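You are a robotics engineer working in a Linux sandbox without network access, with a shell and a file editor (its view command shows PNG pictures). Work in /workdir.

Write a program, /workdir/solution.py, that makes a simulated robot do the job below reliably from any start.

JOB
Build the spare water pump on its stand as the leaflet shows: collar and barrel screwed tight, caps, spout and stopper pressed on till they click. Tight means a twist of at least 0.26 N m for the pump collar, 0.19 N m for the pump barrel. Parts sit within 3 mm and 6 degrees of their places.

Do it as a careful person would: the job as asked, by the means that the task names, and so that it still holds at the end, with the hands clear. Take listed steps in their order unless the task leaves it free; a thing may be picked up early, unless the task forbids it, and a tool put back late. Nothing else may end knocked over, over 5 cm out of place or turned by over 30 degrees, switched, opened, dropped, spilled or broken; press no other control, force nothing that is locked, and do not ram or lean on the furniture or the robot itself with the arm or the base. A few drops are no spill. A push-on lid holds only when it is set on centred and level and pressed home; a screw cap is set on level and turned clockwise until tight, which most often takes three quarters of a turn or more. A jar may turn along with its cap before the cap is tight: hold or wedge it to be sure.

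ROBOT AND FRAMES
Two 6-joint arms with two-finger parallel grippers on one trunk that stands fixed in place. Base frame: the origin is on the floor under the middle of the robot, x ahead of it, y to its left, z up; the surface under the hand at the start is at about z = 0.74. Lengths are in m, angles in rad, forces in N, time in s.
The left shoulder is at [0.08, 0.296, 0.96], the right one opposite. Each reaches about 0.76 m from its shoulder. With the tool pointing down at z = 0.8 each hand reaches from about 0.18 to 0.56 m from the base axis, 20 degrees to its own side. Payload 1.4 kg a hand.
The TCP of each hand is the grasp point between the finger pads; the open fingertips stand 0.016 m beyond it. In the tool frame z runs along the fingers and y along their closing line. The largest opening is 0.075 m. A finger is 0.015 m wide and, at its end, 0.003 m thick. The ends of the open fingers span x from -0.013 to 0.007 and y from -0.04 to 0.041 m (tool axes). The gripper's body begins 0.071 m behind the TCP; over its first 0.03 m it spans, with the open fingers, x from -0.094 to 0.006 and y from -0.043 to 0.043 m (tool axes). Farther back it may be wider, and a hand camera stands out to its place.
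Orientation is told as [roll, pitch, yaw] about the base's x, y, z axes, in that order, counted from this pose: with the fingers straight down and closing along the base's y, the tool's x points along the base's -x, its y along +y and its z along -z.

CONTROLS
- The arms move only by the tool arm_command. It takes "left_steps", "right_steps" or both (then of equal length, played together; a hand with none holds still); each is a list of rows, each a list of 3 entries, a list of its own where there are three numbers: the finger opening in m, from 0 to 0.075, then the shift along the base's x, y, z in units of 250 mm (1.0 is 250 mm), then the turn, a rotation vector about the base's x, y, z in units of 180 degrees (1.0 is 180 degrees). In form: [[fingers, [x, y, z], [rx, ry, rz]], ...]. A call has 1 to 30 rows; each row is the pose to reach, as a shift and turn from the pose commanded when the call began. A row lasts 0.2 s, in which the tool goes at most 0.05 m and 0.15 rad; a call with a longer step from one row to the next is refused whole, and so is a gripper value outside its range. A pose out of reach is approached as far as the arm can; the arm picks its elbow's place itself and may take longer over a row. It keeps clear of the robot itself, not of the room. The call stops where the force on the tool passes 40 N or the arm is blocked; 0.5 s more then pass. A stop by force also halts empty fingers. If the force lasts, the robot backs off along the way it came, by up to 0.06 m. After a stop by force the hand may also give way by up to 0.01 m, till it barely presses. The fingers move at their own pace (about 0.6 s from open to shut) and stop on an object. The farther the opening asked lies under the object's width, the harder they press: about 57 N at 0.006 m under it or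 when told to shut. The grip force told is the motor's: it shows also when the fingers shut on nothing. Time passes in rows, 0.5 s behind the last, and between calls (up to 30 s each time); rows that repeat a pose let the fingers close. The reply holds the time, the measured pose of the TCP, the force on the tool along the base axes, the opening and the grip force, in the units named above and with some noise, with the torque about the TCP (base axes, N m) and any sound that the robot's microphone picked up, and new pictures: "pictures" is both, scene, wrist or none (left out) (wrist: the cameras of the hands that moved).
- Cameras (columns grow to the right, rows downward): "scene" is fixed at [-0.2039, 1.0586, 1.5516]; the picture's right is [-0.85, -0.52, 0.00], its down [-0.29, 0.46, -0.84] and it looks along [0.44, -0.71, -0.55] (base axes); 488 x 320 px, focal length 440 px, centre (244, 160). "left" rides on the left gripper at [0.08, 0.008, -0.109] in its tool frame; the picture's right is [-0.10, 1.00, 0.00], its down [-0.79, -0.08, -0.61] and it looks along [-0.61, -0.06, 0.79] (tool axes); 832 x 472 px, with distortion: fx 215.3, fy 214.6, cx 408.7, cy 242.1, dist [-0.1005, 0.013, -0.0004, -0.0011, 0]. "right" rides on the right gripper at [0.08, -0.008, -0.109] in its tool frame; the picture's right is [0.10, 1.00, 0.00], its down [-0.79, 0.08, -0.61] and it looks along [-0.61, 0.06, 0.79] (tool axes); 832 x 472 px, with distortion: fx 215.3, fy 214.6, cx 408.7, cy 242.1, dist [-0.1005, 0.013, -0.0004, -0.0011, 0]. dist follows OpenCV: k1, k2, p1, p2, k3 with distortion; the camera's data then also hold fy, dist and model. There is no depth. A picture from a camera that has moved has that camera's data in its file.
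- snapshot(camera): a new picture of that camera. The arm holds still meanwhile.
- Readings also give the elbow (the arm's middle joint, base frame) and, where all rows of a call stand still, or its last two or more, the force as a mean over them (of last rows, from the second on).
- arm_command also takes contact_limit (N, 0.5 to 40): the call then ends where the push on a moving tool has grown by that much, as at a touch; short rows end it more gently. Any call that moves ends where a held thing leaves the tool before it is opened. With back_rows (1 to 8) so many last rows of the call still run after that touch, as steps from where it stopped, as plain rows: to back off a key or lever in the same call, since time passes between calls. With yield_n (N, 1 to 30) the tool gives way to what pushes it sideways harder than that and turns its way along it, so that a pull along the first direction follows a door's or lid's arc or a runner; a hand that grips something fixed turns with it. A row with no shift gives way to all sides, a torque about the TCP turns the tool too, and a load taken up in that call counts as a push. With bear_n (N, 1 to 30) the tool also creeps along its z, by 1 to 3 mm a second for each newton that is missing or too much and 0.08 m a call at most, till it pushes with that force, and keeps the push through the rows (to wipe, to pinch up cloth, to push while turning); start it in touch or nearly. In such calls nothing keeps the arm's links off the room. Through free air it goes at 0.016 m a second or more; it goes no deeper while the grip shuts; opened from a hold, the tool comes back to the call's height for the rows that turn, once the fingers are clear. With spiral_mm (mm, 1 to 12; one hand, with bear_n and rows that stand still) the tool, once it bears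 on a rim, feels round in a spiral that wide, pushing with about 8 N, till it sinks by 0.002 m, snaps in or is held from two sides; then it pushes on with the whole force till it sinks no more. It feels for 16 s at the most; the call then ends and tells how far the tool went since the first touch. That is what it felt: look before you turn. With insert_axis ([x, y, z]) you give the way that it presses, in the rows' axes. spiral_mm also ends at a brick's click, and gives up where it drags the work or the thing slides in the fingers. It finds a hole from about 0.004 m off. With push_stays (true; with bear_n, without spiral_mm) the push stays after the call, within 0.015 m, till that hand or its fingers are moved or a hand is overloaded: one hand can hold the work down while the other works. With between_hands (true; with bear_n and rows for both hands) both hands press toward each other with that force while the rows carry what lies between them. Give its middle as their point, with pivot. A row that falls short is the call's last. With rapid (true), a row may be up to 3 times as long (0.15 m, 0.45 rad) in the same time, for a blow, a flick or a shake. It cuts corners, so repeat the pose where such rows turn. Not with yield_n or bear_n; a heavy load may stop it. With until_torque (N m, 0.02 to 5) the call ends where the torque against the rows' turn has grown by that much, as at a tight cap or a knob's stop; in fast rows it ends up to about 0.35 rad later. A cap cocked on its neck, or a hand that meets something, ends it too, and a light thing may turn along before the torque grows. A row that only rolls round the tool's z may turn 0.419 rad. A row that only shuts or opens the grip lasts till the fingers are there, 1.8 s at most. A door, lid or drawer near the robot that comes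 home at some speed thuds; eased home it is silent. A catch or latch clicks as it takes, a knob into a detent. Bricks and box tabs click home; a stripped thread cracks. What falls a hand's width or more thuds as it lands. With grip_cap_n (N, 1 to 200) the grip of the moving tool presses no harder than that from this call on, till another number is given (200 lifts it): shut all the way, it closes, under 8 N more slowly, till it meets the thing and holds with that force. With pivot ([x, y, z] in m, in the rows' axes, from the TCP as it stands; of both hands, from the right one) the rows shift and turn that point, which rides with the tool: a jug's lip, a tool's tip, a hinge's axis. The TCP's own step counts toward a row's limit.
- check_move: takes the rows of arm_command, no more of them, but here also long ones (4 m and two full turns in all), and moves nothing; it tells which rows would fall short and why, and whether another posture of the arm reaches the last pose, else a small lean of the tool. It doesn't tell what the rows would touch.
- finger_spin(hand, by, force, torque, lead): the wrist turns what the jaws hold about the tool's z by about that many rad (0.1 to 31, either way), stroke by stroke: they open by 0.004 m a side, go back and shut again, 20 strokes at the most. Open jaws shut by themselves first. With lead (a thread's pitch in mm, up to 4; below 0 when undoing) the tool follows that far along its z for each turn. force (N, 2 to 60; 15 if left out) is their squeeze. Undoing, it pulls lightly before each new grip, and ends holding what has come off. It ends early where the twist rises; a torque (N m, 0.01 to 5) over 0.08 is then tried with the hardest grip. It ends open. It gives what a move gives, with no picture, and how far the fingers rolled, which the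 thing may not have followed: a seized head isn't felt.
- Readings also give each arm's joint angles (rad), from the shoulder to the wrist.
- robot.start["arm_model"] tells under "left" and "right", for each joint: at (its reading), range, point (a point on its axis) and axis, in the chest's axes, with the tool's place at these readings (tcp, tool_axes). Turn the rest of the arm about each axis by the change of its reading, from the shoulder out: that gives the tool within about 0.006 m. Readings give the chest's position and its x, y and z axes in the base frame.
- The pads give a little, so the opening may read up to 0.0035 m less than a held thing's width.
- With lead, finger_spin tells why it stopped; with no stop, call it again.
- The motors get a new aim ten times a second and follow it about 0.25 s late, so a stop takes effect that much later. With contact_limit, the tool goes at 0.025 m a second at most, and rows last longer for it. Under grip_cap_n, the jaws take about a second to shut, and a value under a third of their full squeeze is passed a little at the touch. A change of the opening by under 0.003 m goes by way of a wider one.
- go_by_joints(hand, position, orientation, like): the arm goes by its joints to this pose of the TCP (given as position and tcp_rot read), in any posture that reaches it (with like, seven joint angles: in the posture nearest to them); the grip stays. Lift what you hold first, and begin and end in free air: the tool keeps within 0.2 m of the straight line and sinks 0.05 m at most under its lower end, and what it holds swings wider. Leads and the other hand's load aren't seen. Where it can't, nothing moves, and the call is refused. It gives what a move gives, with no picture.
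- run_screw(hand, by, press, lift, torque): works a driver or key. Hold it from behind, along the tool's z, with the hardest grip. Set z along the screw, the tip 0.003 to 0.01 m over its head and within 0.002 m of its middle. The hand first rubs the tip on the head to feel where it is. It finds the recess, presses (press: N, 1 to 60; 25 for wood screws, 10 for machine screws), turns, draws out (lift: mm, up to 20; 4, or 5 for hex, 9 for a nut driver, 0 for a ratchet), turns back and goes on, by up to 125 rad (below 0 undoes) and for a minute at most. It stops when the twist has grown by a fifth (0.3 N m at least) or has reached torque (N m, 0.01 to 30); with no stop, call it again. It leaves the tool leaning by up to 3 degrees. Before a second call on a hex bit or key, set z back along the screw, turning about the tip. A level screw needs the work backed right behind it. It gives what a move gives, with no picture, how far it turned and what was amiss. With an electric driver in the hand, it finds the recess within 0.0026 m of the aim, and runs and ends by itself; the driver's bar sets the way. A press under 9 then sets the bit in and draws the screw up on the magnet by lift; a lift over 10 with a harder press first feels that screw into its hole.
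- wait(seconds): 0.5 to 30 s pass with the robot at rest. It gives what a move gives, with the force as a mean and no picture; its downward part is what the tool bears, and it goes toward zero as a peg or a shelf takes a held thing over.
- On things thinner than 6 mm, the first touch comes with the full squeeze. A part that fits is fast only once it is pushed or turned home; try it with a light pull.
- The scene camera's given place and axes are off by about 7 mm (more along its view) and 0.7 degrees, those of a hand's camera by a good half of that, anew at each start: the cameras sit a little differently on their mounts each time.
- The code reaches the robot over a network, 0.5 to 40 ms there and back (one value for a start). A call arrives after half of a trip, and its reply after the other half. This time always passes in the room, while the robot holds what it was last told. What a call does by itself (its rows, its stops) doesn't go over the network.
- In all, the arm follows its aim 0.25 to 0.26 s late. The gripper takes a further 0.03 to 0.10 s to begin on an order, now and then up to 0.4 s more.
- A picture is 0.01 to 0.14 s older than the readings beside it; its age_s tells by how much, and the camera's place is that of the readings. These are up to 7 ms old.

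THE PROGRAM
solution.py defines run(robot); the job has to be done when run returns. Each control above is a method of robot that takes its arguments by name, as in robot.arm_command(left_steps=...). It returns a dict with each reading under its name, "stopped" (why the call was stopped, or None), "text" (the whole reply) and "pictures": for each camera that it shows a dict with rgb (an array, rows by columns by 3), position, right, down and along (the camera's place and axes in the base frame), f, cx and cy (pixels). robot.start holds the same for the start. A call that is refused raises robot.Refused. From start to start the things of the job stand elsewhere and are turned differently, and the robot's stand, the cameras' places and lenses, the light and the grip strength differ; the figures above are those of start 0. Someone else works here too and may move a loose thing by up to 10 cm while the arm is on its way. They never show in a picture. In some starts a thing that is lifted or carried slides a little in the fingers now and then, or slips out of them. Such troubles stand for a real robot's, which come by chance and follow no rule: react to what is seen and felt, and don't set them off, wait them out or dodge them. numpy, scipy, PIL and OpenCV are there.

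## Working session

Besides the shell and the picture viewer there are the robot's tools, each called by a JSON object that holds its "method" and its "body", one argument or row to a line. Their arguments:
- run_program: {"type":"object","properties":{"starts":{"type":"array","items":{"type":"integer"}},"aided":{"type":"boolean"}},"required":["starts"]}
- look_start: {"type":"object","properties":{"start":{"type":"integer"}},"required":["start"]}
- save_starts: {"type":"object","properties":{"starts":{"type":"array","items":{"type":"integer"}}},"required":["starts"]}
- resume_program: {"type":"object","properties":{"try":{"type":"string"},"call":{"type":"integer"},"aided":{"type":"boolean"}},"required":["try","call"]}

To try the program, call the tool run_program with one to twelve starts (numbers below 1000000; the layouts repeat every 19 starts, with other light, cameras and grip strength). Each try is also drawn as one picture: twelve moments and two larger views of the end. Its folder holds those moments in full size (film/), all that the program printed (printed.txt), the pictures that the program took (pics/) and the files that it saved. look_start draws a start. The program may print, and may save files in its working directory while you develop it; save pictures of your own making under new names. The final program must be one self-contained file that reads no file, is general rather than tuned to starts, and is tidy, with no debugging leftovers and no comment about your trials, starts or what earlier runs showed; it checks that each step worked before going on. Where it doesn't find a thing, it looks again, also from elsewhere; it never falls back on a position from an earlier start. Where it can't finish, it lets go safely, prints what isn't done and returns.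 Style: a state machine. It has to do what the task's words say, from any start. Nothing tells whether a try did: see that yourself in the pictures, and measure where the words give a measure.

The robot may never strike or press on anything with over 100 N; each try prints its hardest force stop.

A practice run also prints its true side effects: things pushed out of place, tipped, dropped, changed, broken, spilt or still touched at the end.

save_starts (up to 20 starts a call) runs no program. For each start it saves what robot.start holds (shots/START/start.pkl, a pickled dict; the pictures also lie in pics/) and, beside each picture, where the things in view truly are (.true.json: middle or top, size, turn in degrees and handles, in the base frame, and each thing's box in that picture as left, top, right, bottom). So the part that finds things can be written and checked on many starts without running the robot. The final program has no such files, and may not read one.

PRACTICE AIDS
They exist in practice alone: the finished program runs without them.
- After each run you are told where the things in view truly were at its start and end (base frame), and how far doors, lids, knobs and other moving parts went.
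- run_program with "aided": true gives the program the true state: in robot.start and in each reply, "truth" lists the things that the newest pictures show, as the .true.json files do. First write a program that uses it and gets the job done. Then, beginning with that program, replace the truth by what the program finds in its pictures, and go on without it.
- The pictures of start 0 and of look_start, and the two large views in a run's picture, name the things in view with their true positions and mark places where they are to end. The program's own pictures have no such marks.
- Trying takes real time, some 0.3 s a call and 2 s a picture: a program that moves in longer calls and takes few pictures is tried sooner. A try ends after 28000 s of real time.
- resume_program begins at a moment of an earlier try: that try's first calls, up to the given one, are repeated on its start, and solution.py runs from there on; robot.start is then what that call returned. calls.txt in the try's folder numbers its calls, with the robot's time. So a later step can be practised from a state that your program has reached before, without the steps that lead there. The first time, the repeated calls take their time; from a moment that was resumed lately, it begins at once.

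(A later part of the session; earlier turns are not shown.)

```bash
cd /workdir; wc -l src/*; ls ver dev; cat src/10_geometry* src/20_parts*
```

```text
   229 src/10_geometry.py
   115 src/20_parts.py
   363 src/30_vision.py
   241 src/35_search.py
   116 src/40_arm.py
   374 src/50_hand.py
   454 src/60_plan.py
   413 src/70_job.py
  2305 total
dev:
__pycache__
basic.py
build.sh
cal1.pkl
cal1.py
cal2.pkl
cal2.py
cal3.py
calib.pkl
cam.py
dev_solution.py
dry.py
dump.py
e34.py
e35.py
e36.py
ed.py
fin.py
fing.pkl
fitter.py
half.py
id1.py
id2.py
kin.py
lab.py
mk.py
par.sh
plot.py
replay.py
rl.py
shapefit.py
shapes.py
t1.py
t10.py
t11.py
t12.py
t13.py
t14.py
t15.py
t16.py
t17.py
t18.py
t19.py
t2.py
t20.py
t21.py
t22.py
t23.py
t24.py
t25.py
t3.py
t30.py
t31.py
t32.py
t33.py
t34.py
t35.py
t36.py
t37.py
t38.py
t39.py
t4.py
t40.py
t41.py
t42.py
t43.py
t44.py
t45.py
t46.py
t47.py
t48.py
t49.py
t5.py
t50.py
t51.py
t52.py
t53.py
t54.py
t55.py
t56.py
t57.py
t58.py
t59.py
t6.py
t60.py
t7.py
t8.py
t9.py
tp.sh
trace_.py
truth.py
views0.pkl

ver:
031
033
034
import copy
import functools
import heapq
import itertools
import os
import re
from collections import Counter, namedtuple

for _name in ("OMP_NUM_THREADS", "OPENBLAS_NUM_THREADS"):
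    os.environ.setdefault(_name, "1")

import cv2
import numpy as np
from scipy.spatial import ConvexHull, cKDTree

MM = 0.001
DEG = np.pi / 180
UP = np.array([0.0, 0.0, 1.0])


# ---------------------------------------------------------------- poses

def turn(w):
    return cv2.Rodrigues(np.asarray(w, float))[0]


def rotvec(R):
    w = np.array([R[2, 1] - R[1, 2], R[0, 2] - R[2, 0], R[1, 0] - R[0, 1]]) / 2
    sine, cosine = np.linalg.norm(w), (np.trace(R) - 1) / 2
    if cosine < -0.99:
        return cv2.Rodrigues(np.ascontiguousarray(R))[0].ravel()
    return w * np.arctan2(sine, cosine) / max(sine, 1e-12)


def pose(R=None, t=(0, 0, 0)):
    T = np.eye(4)
    if R is not None:
        T[:3, :3] = R
    T[:3, 3] = t
    return T


def shift(x=0.0, y=0.0, z=0.0):
    return pose(t=(x, y, z))


def lifted(T, height):
    return shift(z=height) @ T


def inverse(T):
    return pose(T[:3, :3].T, -T[:3, :3].T @ T[:3, 3])


def carry(T, points):
    return np.asarray(points, float) @ T[:3, :3].T + T[:3, 3]


def about(point, w):
    """The motion that turns by the rotation vector w about a point."""
    R = turn(w)
    return pose(R, point - R @ point)


def unit(v):
    return v / np.maximum(np.linalg.norm(v, axis=-1, keepdims=True), 1e-12)


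def swing(a, b):
    """The shortest rotation vector that takes direction a to direction b."""
    w = np.cross(a, b)
    return unit(w) * np.arctan2(np.linalg.norm(w), np.dot(a, b))


def wrap(angle):
    return (angle + np.pi) % (2 * np.pi) - np.pi


def heading(v):
    return np.arctan2(v[1], v[0])


def tilt(T):
    return np.arccos(np.clip(T[2, 2], -1, 1))


def adjoint(T):
    """Takes a small motion (shift, turn) in the frame T to the base frame."""
    A = np.zeros((6, 6))
    A[:3, :3] = A[3:, 3:] = T[:3, :3]
    A[:3, 3:] = np.cross(T[:3, 3], T[:3, :3].T).T
    return A


def grid(xs, ys, z=0.0):
    return np.stack(np.meshgrid(xs, ys, [z], indexing="ij"), -1)[:, :, 0]


def ramp(value, zero, one):
    return np.clip((value - zero) / (one - zero), 0, 1)


def hand_axes(yaw, pitch=0.0, roll=0.0):
    """Tool axes in the robot's roll, pitch and yaw; a negative pitch points the fingers ahead."""
    return turn([0, 0, yaw]) @ turn([0, pitch, 0]) @ turn([roll, 0, 0]) @ np.diag([-1.0, 1, -1])


# ---------------------------------------------------------------- solids

class Lathe:
    """A turned solid. The profile (r, z in mm) runs outward along the foot, up, and back in."""

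    def __init__(self, profile, place=None, rims=True, tint=None):
        self.corners = np.array(profile, float) * MM
        self.sides = np.roll(self.corners, -1, 0) - self.corners
        self.normals = unit(self.sides[:, ::-1] * [1, -1])
        self.place = np.eye(4) if place is None else place
        self.rims, self.tint = rims, tint
        r, z = self.corners.T
        self.hull = carry(self.place, [(x * r.max(), y * r.max(), h) for x in (-1, 1) for y in (-1, 1)
                                       for h in (z.min(), z.max())])

    def skin(self, step):
        """Points all over the surface that doesn't face the axis."""
        rings = np.vstack([corner + np.linspace(0, 1, int(np.linalg.norm(side) / step) + 2)[:, None] * side
                           for corner, side, normal in zip(self.corners, self.sides, self.normals) if normal[0] > -0.5])
        return carry(self.place, [(r * np.cos(a), r * np.sin(a), z) for r, z in np.unique(rings.round(6), axis=0)
                                  for a in np.linspace(0, 2 * np.pi, 4 * int(1.6 * r / step + 2), endpoint=False)])

    def contour(self, eye, step):
        """Points, tangents and outward directions of the edges seen from eye, unhidden or not."""
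        eye = carry(inverse(self.place), eye)
        reach, bearing = np.hypot(eye[0], eye[1]) + 1e-9, heading(eye)
        found = [np.zeros((0, 7))]
        for i, (r, z) in enumerate(self.corners):
            before, after = self.normals[i - 1], self.normals[i]
            bend = np.arctan2(before[0] * after[1] - before[1] * after[0], before @ after)
            if self.rims and r > 0.1 * MM and bend > 0.05:
                a = np.linspace(0, 2 * np.pi, max(12, int(2 * np.pi * r / step)), endpoint=False)
                seen = [n[0] * (reach * np.cos(a - bearing) - r) + n[1] * (eye[2] - z) > 0
                        for n in (before, after)]
                crease = seen[0] & seen[1] & (bend > 1.2) & (before[0] + after[0] < 0)
                out = before + after
                rows = np.column_stack([a, r + 0 * a, z + 0 * a, 0 * a, 0 * a, out[0] + 0 * a,
                                        np.where(crease, 0, out[1])])
                found.append(rows[(seen[0] != seen[1]) | crease])
            count = int(round(np.linalg.norm(self.sides[i]) / step))
            if after[0] > 0.1 and count:
                cosine = (after[0] * r + after[1] * (z - eye[2])) / (after[0] * reach)
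                if abs(cosine) < 1:
                    line = self.corners[i] + (np.arange(count)[:, None] + 0.5) / count * self.sides[i]
                    for a in (bearing + np.arccos(cosine), bearing - np.arccos(cosine)):
                        found.append(np.column_stack([np.full(count, a), line,
                                                      np.tile([*self.sides[i], *after], (count, 1))]))
        rows = np.vstack(found)
        radial = np.column_stack([np.cos(rows[:, 0]), np.sin(rows[:, 0]), 0 * rows[:, 0]])
        points, along, out = (radial * rows[:, k:k + 1] + UP * rows[:, k + 1:k + 2] for k in (1, 3, 5))
        along = np.where(along.any(1)[:, None], unit(along), np.cross(UP, radial))
        R = self.place[:3, :3]
        return carry(self.place, points), along @ R.T, out @ R.T

    def hit(self, start, way):
        """How far each ray goes before it meets the surface."""
        p, d = carry(inverse(self.place), start), way @ self.place[:3, :3]
        dd, pd, pp = ((u[:, :2] * v[:, :2]).sum(1)[:, None] for u, v in ((d, d), (p, d), (p, p)))
        (r, z), (dr, dz) = self.corners.T, self.sides.T
        with np.errstate(all="ignore"):
            level = (z - p[:, 2:]) / d[:, 2:]
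            radius = np.sqrt(dd * level ** 2 + 2 * pd * level + pp)
            hits = [np.where((dz == 0) & ((radius - r) * (radius - r - dr) < 0), level, np.inf)]
            u, w = r + dr / dz * (p[:, 2:] - z), dr / dz * d[:, 2:]
            a, b = dd - w * w, pd - u * w
            root = np.sqrt(b * b - a * (pp - u * u))
            for t in ((-b - root) / a, (-b + root) / a):
                share = (p[:, 2:] + t * d[:, 2:] - z) / dz
                hits.append(np.where((share > 0) & (share < 1) & (r + dr / 2 > 0), t, np.inf))
        hits = np.hstack(hits)
        return np.where(hits > 0.6 * MM, hits, np.inf).min(1)


class Block:
    """A convex solid given by its corners in mm. If lengthwise, its cuts across z make no outline."""

    def __init__(self, corners, tint=None, spacing=1, lengthwise=False):
        self.hull = np.array(corners, float) * MM
        hull = ConvexHull(self.hull)
        self.planes, self.tint, self.spacing = hull.equations, tint, spacing
        self.triangles = self.hull[hull.simplices]
        self.edges = [(np.delete(hull.simplices[i], k), i, j) for i, row in enumerate(hull.neighbors)
                      for k, j in enumerate(row) if i < j]
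        if lengthwise:
            self.edges = [edge for edge in self.edges if np.ptp(self.hull[edge[0], 2]) or self.hull[edge[0][0], 2] > 0]

    def skin(self, step):
        points = []
        for triangle in self.triangles:
            lengths = np.linalg.norm(triangle - np.roll(triangle, 1, 0), axis=1)
            a, b, c = np.roll(triangle, 2 - lengths.argmax(), 0)
            u, v = np.meshgrid(*[np.linspace(0, 1, int(np.linalg.norm(end - a) / step / self.spacing) + 2)
                                 for end in (b, c)])
            points.append(a + u[u + v < 1.001, None] * (b - a) + v[u + v < 1.001, None] * (c - a))
        return np.unique(np.vstack(points).round(3), axis=0)

    def contour(self, eye, step):
        seen = self.planes[:, :3] @ eye + self.planes[:, 3] > 0
        found = [np.zeros((0, 9))]
        for ends, i, j in self.edges:
            a, b = self.hull[ends]
            count = int(np.linalg.norm(b - a) / step / self.spacing)
            if seen[i] != seen[j] and count:
                line = a + (np.arange(count)[:, None] + 0.5) / count * (b - a)
                out = self.planes[i, :3] + self.planes[j, :3]
                found.append(np.hstack([line, np.tile([*unit(b - a), *out], (count, 1))]))
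        return np.split(np.vstack(found), 3, axis=1)

    def hit(self, start, way):
        outside, rate = start @ self.planes[:, :3].T + self.planes[:, 3], way @ self.planes[:, :3].T
        t = -outside / np.where(np.abs(rate) < 1e-9, 1e-9, rate)
        enter = np.where(rate <= -1e-9, t, 0).max(1)
        leave = np.where(rate > -1e-9, t, np.inf).min(1)
        return np.where(leave > enter + 0.6 * MM, enter, np.inf)


def pipe(path, radius):
    """Short cylinders along a path (mm)."""
    path = np.array(path, float)
    return [Lathe([(0, 0), (radius, 0), (radius, length), (0, length)],
                  pose(turn(swing(UP, unit(b - a))), a * MM), rims=False)
            for a, b in zip(path, path[1:]) for length in [np.linalg.norm(b - a)]]


# ---------------------------------------------------------------- the kit

TABLE, BOARD_TOP = 0.740, 0.749
LIGHT, DARK, BLUE = (0.33, 0.33, 0.33), (-0.33, -0.33, -0.33), (-0.7, 0.0, 0.8)
SPOUT_SOCKET, VENT_SOCKET = shift(0, -39.5 * MM, 13.6 * MM), shift(0, 37.8 * MM, 13.6 * MM)

# A finger's cuts across the tool's z: z, back edge, inner face, outer face.
FINGER = ((15.9, -5, 0.3, 2.7), (-12, -32.3, 0.7, 7.8), (-36, -59.2, 1.5, 17.5), (-50, -78, 1.5, 24))


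def cup(radius, height, hole=0.0, floor=0.0, chamfer=1.2):
    """A round part with a chamfered top, and a hole that goes down to `floor`."""
    inside = [(hole, height), (hole, floor), (0, floor)] if hole else [(0, height)]
    outside = [(0, 0), (radius, 0), (radius, height - chamfer), (radius - chamfer, height)]
    return [(hole, 0)] + outside[1:] + inside[:1] if hole and not floor else outside + inside


def spout_solids():
    """The spout stands on its plug and points along -y."""
    bend = [(9.7 * np.cos(a), 49 + 9.7 * np.sin(a)) for a in np.linspace(0, np.pi / 2, 4)]
    path = [(0, 0, 27)] + [(0, y - 9.7, z) for y, z in bend] + [(0, -60.6 - y, z) for y, z in bend[::-1]]
    return pipe(path + [(0, -70.3, 44)], 5.1) + [
        Lathe([(0, 0), (5, 0), (5, 13.3), (8, 13.3), (8, 27), (0, 27)]),
        Lathe([(0, 30.5), (6.5, 30.5), (6.5, 44), (0, 44)], shift(0, -70.3 * MM), tint=BLUE)]


def box(x, y, z, **options):
    return Block([(i, j, k) for i in x for j in y for k in z], **options)


@functools.lru_cache(64)
def finger_solids(gap, levels=FINGER[:3]):
    """Both fingers in the tool's frame."""
    return [Block([(x, side * (gap / 2 / MM + y), z) for z, back, inner, outer in pair
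                   for x, y in ((6, inner), (6, outer), (back, inner), (back + 0.6 * (outer - 2.7), 0.86 * outer))],
                  lengthwise=True)
            for side in (1, -1) for pair in zip(levels, levels[1:])]


@functools.lru_cache(64)
def hand_solids(gap):
    """What lies behind the fingers: their roots, the rack, the gripper's body, the wrist and the camera."""
    width = max(46, gap / 2 / MM + 26)
    return finger_solids(gap, FINGER[2:]) + [
        box((-84, 6), (-width, width), (-72, -50)), box((-94, 6), (-43, 43), (-102, -71)),
        box((-76, -12), (-32, 32), (-190, -102)),
        Block([(x, y, z) for x, z in ((99, -95), (113, -114), (80, -145), (58, -122)) for y in (-30, 30)]),
        box((-12, 65), (-20, 20), (-135, -100))]


@functools.lru_cache(16)
def hand_skin(gap):
    return np.vstack([solid.skin(12 * MM) for solid in finger_solids(gap) + hand_solids(gap)])


PLATFORM = [box((-80, 165), (-480, 480), (810, 858))]
BOARD_SIZE, PLATE = np.array([409.5, 159.0]) * MM, np.array([69.6, 59.3, 11]) * MM
BOARD = [box((-409.5, 409.5), (-159, 159), (-0.4, 0), spacing=2)]
HOLDERS = [Lathe(cup(radius, height), shift(x * MM, y * MM))
           for x, y, radius, height in ((-330.5, 90.1, 13, 30), (320.6, -29.3, 9, 11.5),
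                                        (240.3, 0.2, 10.6, 16.4), (240.3, -70, 8, 30))]
NEIGHBOUR = (0.48, 0.2)    # in the board's frame; beyond this corner the bench holds other equipment
SPOUT_HOLDER = shift(240.3 * MM, 0.2 * MM, 3 * MM)
LEAFLET = [Block([(x, y, z) for x in (-210.5, 210.5) for y, z in ((-96.3, 4), (54.8, 265.4), (96.3, 4))], spacing=2.5)]

# Redness and blueness against the board; the other parts are white or grey.
HUES = {"stand": (-0.17, 0.28), "seal": (0.67, -0.7), "pin": (1.11, -0.08), "plunger": (-0.49, 0.51),
        "valve cap": (-0.53, -0.34), "push cap": (-0.17, 0.45), "stopper": (0.28, -0.97)}
SHAPES = {
    "stand": ([Lathe([(19, 11), (24, 11), (24, 63.1), (30.2, 63.1), (30.2, 66.1), (24.1, 66.1), (24.1, 89), (23, 90), (19, 90)]),
               box((-69.6, 69.6), (-59.3, 59.3), (0, 11), tint=DARK, spacing=1.5)], (-0.5, 0.1, 0.7)),
    "seal": ([Lathe([(12.7, 0), (18, 0), (18, 8.8), (23.7, 8.8), (23.7, 10.8), (12.7, 10.8)])], (0.8, 0.0, -0.7)),
    "tube": ([Lathe([(0, 0), (7.6, 0), (7.6, 70), (13.6, 70), (13.6, 73.5), (10.6, 73.5), (10.6, 83.5), (7.3, 83.5), (7.3, 74), (0, 74)])], LIGHT),
    "pin": ([Lathe(cup(6.5, 18, chamfer=1.2))], (0.9, -0.5, -0.4)),
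    "spring": ([Lathe(cup(16.3, 34.3, 14.4, chamfer=0.4))], LIGHT),
    "bellows": ([Lathe([(18, 0), (20.1, 0), (20.1, 37.9), (18.3, 39.7), (0, 39.7), (0, 37), (18, 37)])], LIGHT),
    "plunger": ([Lathe([(20.5, 0), (23.5, 0), (23.5, 8.8), (16.8, 8.8), (16.8, 39.2), (16.2, 39.8), (0, 39.8), (0, 6.5), (20.5, 6.5)])], BLUE),
    "collar": ([Lathe([(25, 0), (28.5, 0), (28.5, 19.5), (27.7, 20.3), (23.8, 20.3), (23.8, 28.9), (23.2, 29.5), (20.9, 29.5), (20.9, 19.4), (8.1, 19.4), (8.1, 16.4), (25, 16.4)]),
                Lathe(cup(8.5, 20, 5.4, 2, 0.5), SPOUT_SOCKET), Lathe(cup(6.9, 20, 3.8, 2, 0.5), VENT_SOCKET)], LIGHT),
    "valve cap": ([Lathe([(11, 0), (13.4, 0), (13.4, 21.9), (12.4, 22.9), (2.2, 22.9), (2.2, 19), (11, 19)])], (-0.7, 0.9, -0.2)),
    "barrel": ([Lathe([(25, 0), (27.6, 0), (27.6, 48.5), (26.1, 50), (17.4, 50), (17.4, 46.5), (25, 46.5)])], LIGHT),
    "push cap": ([Lathe([(17.2, 0), (21.5, 0), (21.5, 13), (18, 16.6), (0, 16.6), (0, 10), (17.2, 10)])], (-0.6, -0.4, 1.0)),
    "spout": (spout_solids(), LIGHT),
    "stopper": ([Lathe([(0, 0), (3.3, 0), (3.3, 8.7), (6.8, 8.7), (6.8, 22.2), (5, 24), (0, 24)])], (0.5, 0.4, -0.9)),
}


class Step(namedtuple("Step", "name joint host seat mouth grip width early slack")):
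    """One step of the leaflet. Heights are those of the part's foot over the stand's foot.

    The part goes onto its `host`, touches the pump first at `mouth` and ends at `seat`. The pads take it
    `grip` over its foot, where it is `width` wide, and let it go `early` over its seat. Within `slack` of
    that height it is past every ledge that could hold it up."""


STEPS = {name: Step(name, joint, host, *np.array(sizes) * MM) for name, joint, host, *sizes in (
    ("stand", "stood", None, 0, 0, 81, 48.2, 0, 0),
    ("seal", "laid", "stand", 82, 90, 12, 47.4, 4, 2.5),
    ("collar", "screwed", "stand", 77, 93, 12, 57, 6, 5),
    ("tube", "laid", "collar", 27, 96.4, 82, 21.2, 0, 7),
    ("pin", "laid", "tube", 101, 110.5, 15, 13, 3, 4),
    ("valve cap", "pressed", "tube", 101, 119, 17, 26.8, 0, 6),
    ("spring", "laid", "valve cap", 97, 124, 29, 32.6, 0, 8),
    ("bellows", "laid", "collar", 97, 131.3, 31, 40.2, 0, 6),
    ("plunger", "laid", "bellows", 130, 136.7, 31, 33.6, 0, 4),
    ("barrel", "screwed", "collar", 97, 170, 38, 55.2, 6, 2.4),
    ("push cap", "pressed", "plunger", 160, 170, 9, 43, 0, 6),
    ("spout", "pressed", "collar", 98, 110.6, 41, 10.2, 0, 7),
    ("stopper", "pressed", "collar", 102, 110, 18, 13.6, 0, 5))}
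SOCKETS = {"spout": SPOUT_SOCKET, "stopper": VENT_SOCKET}
LEDGED = ("tube", "stopper")    # these have a ledge close under the fingertips
SPOUT_BEND = np.array([0, -6, 57.5]) * MM
PITCH, PAD = 3 * MM, 11 * MM
```

```bash
cd /workdir; cat src/30_vision*
```

```text
# ---------------------------------------------------------------- estimation

class Belief:
    """A Kalman filter over the poses of all frames and the errors of both arms."""

    def __init__(self):
        self.spread = np.zeros((0, 0))
        self.members = []

    def add(self, member, sigma):
        size = len(self.spread)
        member.belief, member.slot = self, slice(size, size + len(sigma))
        self.members.append(member)
        self.spread = np.pad(self.spread, (0, len(sigma)))
        self.forget(member, sigma)

    def forget(self, member, sigma):
        self.spread[member.slot, :] = self.spread[:, member.slot] = 0
        self.loosen(member, sigma)

    def loosen(self, member, sigma, pivot=None):
        """Doubt a member more; a frame's turns are about its origin, or about a pivot in it."""
        root = np.diag(sigma) if pivot is None else adjoint(pose(t=pivot)) * sigma
        self.spread[member.slot, member.slot] += root @ root.T

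    def fade(self, frame, share, sigma):
        """Keep only a share of what is known about a small pose error that changes as things move."""
        frame.local = pose(turn(share * rotvec(frame.local[:3, :3])), share * frame.local[:3, 3])
        self.spread[frame.slot, :] *= share
        self.spread[:, frame.slot] *= share
        self.loosen(frame, sigma * np.sqrt(1 - share ** 2))

    def nudge(self, step):
        for member in self.members:
            member.nudge(step[member.slot])

    def solve(self, information, pull, moved):
        """The total change of the state, given evidence taken after a change of `moved`."""
        system = np.eye(len(moved)) + information @ self.spread
        return self.spread @ np.linalg.solve(system, pull + information @ moved)

    def learn(self, information):
        spread = np.linalg.solve(np.eye(len(self.spread)) + self.spread @ information, self.spread)
        self.spread = (spread + spread.T) / 2

    def observe(self, rates, misses, sigma):
        """Take in measurements that differ from the belief by `misses`."""
        rates = rates / np.reshape(sigma, (-1, 1))
        self.nudge(self.solve(rates.T @ rates, rates.T @ (misses / sigma), np.zeros(len(self.spread))))
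        self.learn(rates.T @ rates)


def doubt(across, along=None, lean=0.0, spin=0.0):
    """Standard deviations of a frame (mm, degrees): across and along its z, leaning, spinning."""
    along = across if along is None else along
    return np.array([across * MM, across * MM, along * MM, lean * DEG, lean * DEG, spin * DEG])


class Frame:
    """A pose in the belief, relative to a parent frame or to the base."""

    def __init__(self, belief, parent=None, local=None, sigma=np.zeros(6)):
        self.parent, self.local = parent, np.eye(4) if local is None else local
        belief.add(self, sigma)

    def put(self, parent, local, sigma):
        self.parent, self.local = parent, local
        self.belief.forget(self, sigma)

    def attach(self, parent, sigma=np.zeros(6)):
        """Give the frame a new parent without moving it, and doubt its place a little more."""
        change = np.eye(len(self.belief.spread))
        change[self.slot] = adjoint(inverse(self.pose())) @ (self.rates() - parent.rates())
        self.belief.spread = change @ self.belief.spread @ change.T
        self.parent, self.local = parent, inverse(parent.pose()) @ self.pose()
        self.belief.loosen(self, sigma)

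    def nudge(self, step):
        self.local = self.local @ pose(turn(step[3:]), step[:3])

    def pose(self):
        return self.parent.pose() @ self.local if self.parent else self.local

    def place(self):
        return self.pose()[:3, 3]

    def frozen(self, parent):
        """A copy that stays where the frame is now, as seen from `parent`."""
        still = copy.copy(self)
        still.parent, still.local = parent, inverse(parent.pose()) @ self.pose()
        return still

    def rates(self):
        """How the frame moves in the base frame as the belief's state changes."""
        rates = self.parent.rates() if self.parent else np.zeros((6, len(self.belief.spread)))
        rates[:, self.slot] += adjoint(self.pose())
        return rates


class Body(Frame):
    """A frame with a shape, a colour, and an outline that is true to `blur` pixels and matches by `least` or more."""

    def __init__(self, belief, name, solids, tint, parent=None, blur=0.15):
        super().__init__(belief, parent)
        self.name, self.tint, self.blur, self.known = name, tint, blur, False
        self.least = 0.14 if name == "stand" else 0.22
        self.shape(solids)

    def shape(self, solids):
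        self.solids = solids
        corners = np.vstack([solid.hull for solid in solids])
        self.middle = (corners.min(0) + corners.max(0)) / 2
        self.size = np.linalg.norm(corners - self.middle, axis=1).max()

    def skin(self):
        return np.vstack([solid.skin(5 * MM) for solid in self.solids])


class Part(Body):
    """A body that is handled. `rests` are its stable poses, upright first; `misses` are where it was looked for in vain."""

    def __init__(self, belief, name, parent):
        super().__init__(belief, name, *SHAPES[name], parent)
        self.round, self.misses = len(self.solids) == 1, []
        self.core = self.skin if name == "spout" else self.solids[0].skin(5 * MM)
        self.rests, self.radius = [np.eye(4)], self.core[self.core[:, 2] < self.core[:, 2].min() + MM, 0].max()
        centre, planes = self.core.mean(0), ConvexHull(self.core).equations
        heights = -(planes[:, :3] @ centre + planes[:, 3])
        stable = ((centre + planes[:, :3] * heights[:, None]) @ planes[:, :3].T + planes[:, 3]).max(1) < 1e-6
        stable &= (heights < 0.95 * np.linalg.norm(self.core - centre, axis=1).max()) & (name != "stand")
        for *down, offset in planes[stable][heights[stable].argsort()]:
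            down = np.array(down if name == "spout" else [np.hypot(*down[:2]), 0, down[2]])
            if all(down @ rest[2, :3] > -0.8 for rest in self.rests):
                rest = pose(turn(swing(down + [1e-6, 0, 0], -UP)), (0, 0, -offset))
                self.rests.append(pose(t=-carry(rest, self.middle) * [1, 1, 0]) @ rest)

    def put(self, parent, local, sigma):
        """As for any frame, but with the doubts told along the parent's axes."""
        super().put(parent, local, np.sqrt(sigma.reshape(2, 3) ** 2 @ local[:3, :3] ** 2).ravel())


# ---------------------------------------------------------------- pictures

def camera_pose(picture):
    u, _, v = np.linalg.svd(np.column_stack([picture[key] for key in ("right", "down", "along")]))
    return pose(u @ v, picture["position"])


def sample(image, pixels):
    pixels = pixels.astype(np.float32)
    return np.float32(cv2.remap(image, pixels[..., 0], pixels[..., 1], cv2.INTER_CUBIC,
                                borderMode=cv2.BORDER_REPLICATE))


def hidden(eye, points, bodies):
    """Which points lie behind any of the bodies; the camera's own housing hides nothing."""
    length, way = np.linalg.norm(eye - points, axis=1) - 0.045, unit(eye - points)
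    behind = np.zeros(len(points), bool)
    for body in bodies:
        T = body.pose()
        offset = carry(T, body.middle) - points
        nearest = np.clip((offset * way).sum(1), 0, length)[:, None] * way
        near = (np.linalg.norm(offset - nearest, axis=1) < body.size) & ~behind
        if near.any():
            start, ray = carry(inverse(T), points[near]), way[near] @ T[:3, :3]
            behind[near] = np.min([solid.hit(start, ray) for solid in body.solids], axis=0) < length[near]
    return behind


class Outline:
    """Visible edge points of a body: in space, in the picture, their normals and colour weights."""

    def __init__(self, points, pixels, normals, tints, total):
        self.points, self.pixels, self.normals, self.tints, self.total = points, pixels, normals, tints, total

    def __len__(self):
        return len(self.points)


class View:
    """One picture and the frame of the camera that took it."""

    RANGE = 0.62

    def __init__(self, picture, camera):
        self.image = np.ascontiguousarray(picture["rgb"])
        self.camera = camera
        self.focal = np.array([picture["f"], picture.get("fy", picture["f"])])
        self.centre = np.array([picture["cx"], picture["cy"]])
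        self.lens = np.array(picture.get("dist", np.zeros(5)), float)

    def local_pixels(self, p):
        x, y = (p[..., k] / np.maximum(p[..., 2], MM) for k in (0, 1))
        k1, k2, p1, p2, _ = self.lens
        r2 = x * x + y * y
        k = 1 + k1 * r2 + k2 * r2 * r2
        return np.stack([x * k + 2 * p1 * x * y + p2 * (r2 + 2 * x * x),
                         y * k + p1 * (r2 + 2 * y * y) + 2 * p2 * x * y], -1) * self.focal + self.centre

    def pixels(self, points):
        return self.local_pixels(carry(inverse(self.camera.pose()), points))

    def covers(self, points, border=5):
        p = carry(inverse(self.camera.pose()), points)
        pixels = self.local_pixels(p)
        inside = ((pixels > border) & (pixels < np.array(self.image.shape[1::-1]) - 1 - border)).all(-1)
        return inside & (p[..., 2] > 0.4 * np.linalg.norm(p, axis=-1)) & (np.linalg.norm(p, axis=-1) < self.RANGE)

    def hidden(self, points, bodies):
        return hidden(self.camera.place(), points, bodies)

    def shows(self, points, blockers):
        flat = points.reshape(-1, 3)
        seen = self.covers(flat)
        seen[seen] = ~self.hidden(flat[seen], blockers)
        return seen.reshape(points.shape[:-1])

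    def outline(self, body, others=(), spacing=2.5):
        T, eye = body.pose(), self.camera.place()
        step = spacing * max(np.linalg.norm(carry(T, body.middle) - eye), 0.08) / self.focal[0]
        pieces = [solid.contour(carry(inverse(T), eye), step) for solid in body.solids]
        tints = np.vstack([np.tile(body.tint if solid.tint is None else solid.tint, (len(piece[0]), 1))
                           for solid, piece in zip(body.solids, pieces)])
        points, along, out = (np.vstack(column) @ T[:3, :3].T for column in zip(*pieces))
        points += T[:3, 3]
        keep = ~self.hidden(points, [body])
        total = keep.sum()
        keep &= self.covers(points) & (np.linalg.norm(np.cross(along, unit(eye - points)), axis=1) > 0.25)
        keep[keep] = ~self.hidden(points[keep], [other for other in others if other is not body])
        points, along, out = points[keep], along[keep], out[keep]
        pixels = self.pixels(points)
        normals = unit(self.pixels(points + 1e-4 * along) - pixels)[:, ::-1] * [1, -1]
        normals *= np.sign(((self.pixels(points + 1e-4 * out) - pixels) * normals).sum(1))[:, None]
        return Outline(points, pixels, normals, tints[keep], total)

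    def edges(self, outline, reach):
        """For each outline point the offset (pixels) and strength of the likeliest edge along its normal."""
        steps = np.arange(-reach - 1, reach + 1.01, 0.5)
        across = steps[None, :, None] * outline.normals[:, None]
        sideways = outline.normals[:, ::-1] * [1, -1]
        colours = sum(sample(self.image, (outline.pixels + k * sideways)[:, None] + across) for k in (-1, 0, 1)) / 3
        level = (colours * outline.tints[:, None]).sum(2)
        fall = level[:, :-2] - level[:, 2:]
        fall = np.maximum(fall, -0.15 * fall)
        peak = (fall[:, 1:-1] >= fall[:, :-2]) & (fall[:, 1:-1] >= fall[:, 2:])
        merit = peak * np.sqrt(fall[:, 1:-1]) * np.exp(-0.5 * (steps[2:-2] / (0.8 * reach)) ** 2)
        best, rows = merit.argmax(1) + 1, np.arange(len(outline))
        a, b, c = (fall[rows, best + k] for k in (-1, 0, 1))
        offset = steps[1:-1][best] + np.clip(0.25 * (a - c) / np.minimum(a - 2 * b + c, -1e-6), -0.25, 0.25)
        return offset, b * (merit.max(1) > 0)

    def matches(self, outline, reach, likeness=None):
        """How well the outline fits the picture (up to 1) for each shift of up to `reach` pixels.

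        With an image of how like the body each pixel's colour is, only edges of that colour count."""
        pick = np.unique(np.linspace(0, len(outline) - 1, 120).astype(int))
        pixels = np.rint(outline.pixels[pick]).astype(int)
        corner, size = pixels.min(0) - reach - 3, np.ptp(pixels, axis=0) + 2 * reach + 7

        def patch(image):
            return cv2.GaussianBlur(cv2.getRectSubPix(image, size, corner + (size - 1) / 2, patchType=cv2.CV_32F),
                                    (0, 0), 0.8)

        def slope(tint):
            level, trust = patch(self.image) @ np.float32(tint), 1
            if likeness is not None:
                like = patch(likeness)
                level, trust = level + 0.1 * like, ramp(cv2.dilate(like, np.ones((5, 5))), -60, 130) ** (1 / 3)
            fall = np.stack([cv2.Sobel(level, -1, 1, 0), cv2.Sobel(level, -1, 0, 1)]) / -8
            return trust * fall / np.sqrt((fall ** 2).sum(0) + 3.0 ** 2)

        tints = list(map(tuple, outline.tints[pick].tolist()))
        slopes, side = {tint: slope(tint) for tint in set(tints)}, 2 * reach + 1
        score = np.zeros((side, side), np.float32)
        for (u, v), normal, tint in zip(pixels - corner - reach, outline.normals[pick].tolist(), tints):
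            across, down = slopes[tint][:, v:v + side, u:u + side]
            cosine = np.maximum(across * normal[0] + down * normal[1], 0)
            score += cosine * cosine * cosine
        return score / len(pick)

    def levers(self, points, directions):
        """Pixels that each point goes along its direction for a small motion in the base frame."""
        pixels = self.pixels(points)
        gain = np.stack([((self.pixels(points + 1e-6 * axis) - pixels) * directions).sum(1) / 1e-6
                         for axis in np.eye(3)], 1)
        return np.hstack([gain, np.cross(points, gain)])

    def relative_rates(self, body):
        return body.rates() - self.camera.rates()

    def clear(self, body, others):
        """Whether the body is near, well inside the picture and hardly hidden."""
        outline, sight = self.outline(body, others), carry(inverse(self.camera.pose()), body.place())
        return len(outline) > 0.7 * outline.total and np.linalg.norm(sight) < min(0.36, 1.6 * sight[2])

    def locate(self, body, others):
        """Move the belief to the body's outline, if that is where the belief allows; tells how well it shows."""
        outline = self.outline(body, others)
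        if len(outline) < max(12, 0.2 * outline.total):
            return None
        belief = body.belief
        rates = self.levers(np.tile(outline.points.mean(0), (2, 1)), np.eye(2)) @ self.relative_rates(body)
        spread = rates @ belief.spread @ rates.T + np.eye(2)
        reach = int(min(64, 3.5 * np.sqrt(spread.diagonal().max()) + 1))
        shifts = np.dstack(np.meshgrid(*[np.arange(-reach, reach + 1)] * 2))
        distance = (shifts @ np.linalg.inv(spread) * shifts).sum(2)
        score = self.matches(outline, reach)
        best = np.unravel_index((score - 0.008 * distance).argmax(), score.shape)
        if score[best] > body.least and reach > 6:
            belief.observe(rates, shifts[best], 1.5)
        return score[best]

    def choose(self, body, places, others, margin, least=0.0, reach=10):
        """Move the body to the one of some places in its parent's frame that shows clearly better than its own.

        Tells whether there was one."""
        places, scores, shares = [body.local] + places, [], []
        for body.local in places:
            outline = self.outline(body, others)
            shares.append(len(outline) / max(outline.total, 1))
            scores.append(self.matches(outline, reach).max() if len(outline) > 12 and shares[-1] > 0.2 else 0)
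        scores = scores * ramp(np.array(shares), 0, 0.9 * shares[0] + 0.01)
        better = scores[0] > 0 and scores.max() > max(least, scores[0] + margin)
        body.local = places[scores.argmax() if better else 0]
        return better

    def evidence(self, body, others, reach):
        """What the edges near the body's outline say: information, pull, and the share that agrees."""
        outline = self.outline(body, others)
        if len(outline) < 8:
            return 0, 0, 0.0
        offset, strength = self.edges(outline, reach)
        weight = np.minimum(strength / 15, 1) ** 2 / (1 + (offset / (0.3 * reach)) ** 2) ** 2 / max(0.5, reach - 4) ** 2
        middle = outline.points.mean(0)
        rates = adjoint(pose(t=-middle)) @ self.relative_rates(body)
        levers = np.column_stack([self.levers(outline.points, outline.normals) @ adjoint(pose(t=middle)),
                                  np.ones(len(outline))])
        information, pull = levers.T @ (levers * weight[:, None]), levers.T @ (weight * offset)
        # No outline is trusted beyond a slight shift, turn and swelling of all its edges.
        blur = body.blur * np.linalg.norm(middle - self.camera.place()) / self.focal[0]
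        slack = np.array([blur] * 3 + [max(0.1 * DEG, blur / body.size)] * 3 + [body.blur]) ** 2
        damp = np.linalg.inv(np.eye(7) + information * slack)
        agreed = np.mean((np.abs(offset) < 1) & (strength > 4))
        return rates.T @ (damp @ information)[:6, :6] @ rates, rates.T @ (damp @ pull)[:6], agreed

    def fit(self, bodies, others, reaches=(4, 3, 2.5, 2, 1.5)):
        """Bring the belief in line with the bodies' outlines; tells how much of each agrees."""
        belief = self.camera.belief
        moved, agreed = np.zeros(len(belief.spread)), {}
        for reach in reaches:
            information, pull = np.zeros_like(belief.spread), np.zeros_like(moved)
            for body in bodies:
                more, harder, agreed[body] = self.evidence(body, others, reach)
                if reach > 2 or agreed[body] > 0.35:
                    information, pull = information + more, pull + harder
            total = belief.solve(information, pull, moved)
            belief.nudge(total - moved)
            moved = total
        belief.learn(information)
        return agreed
```

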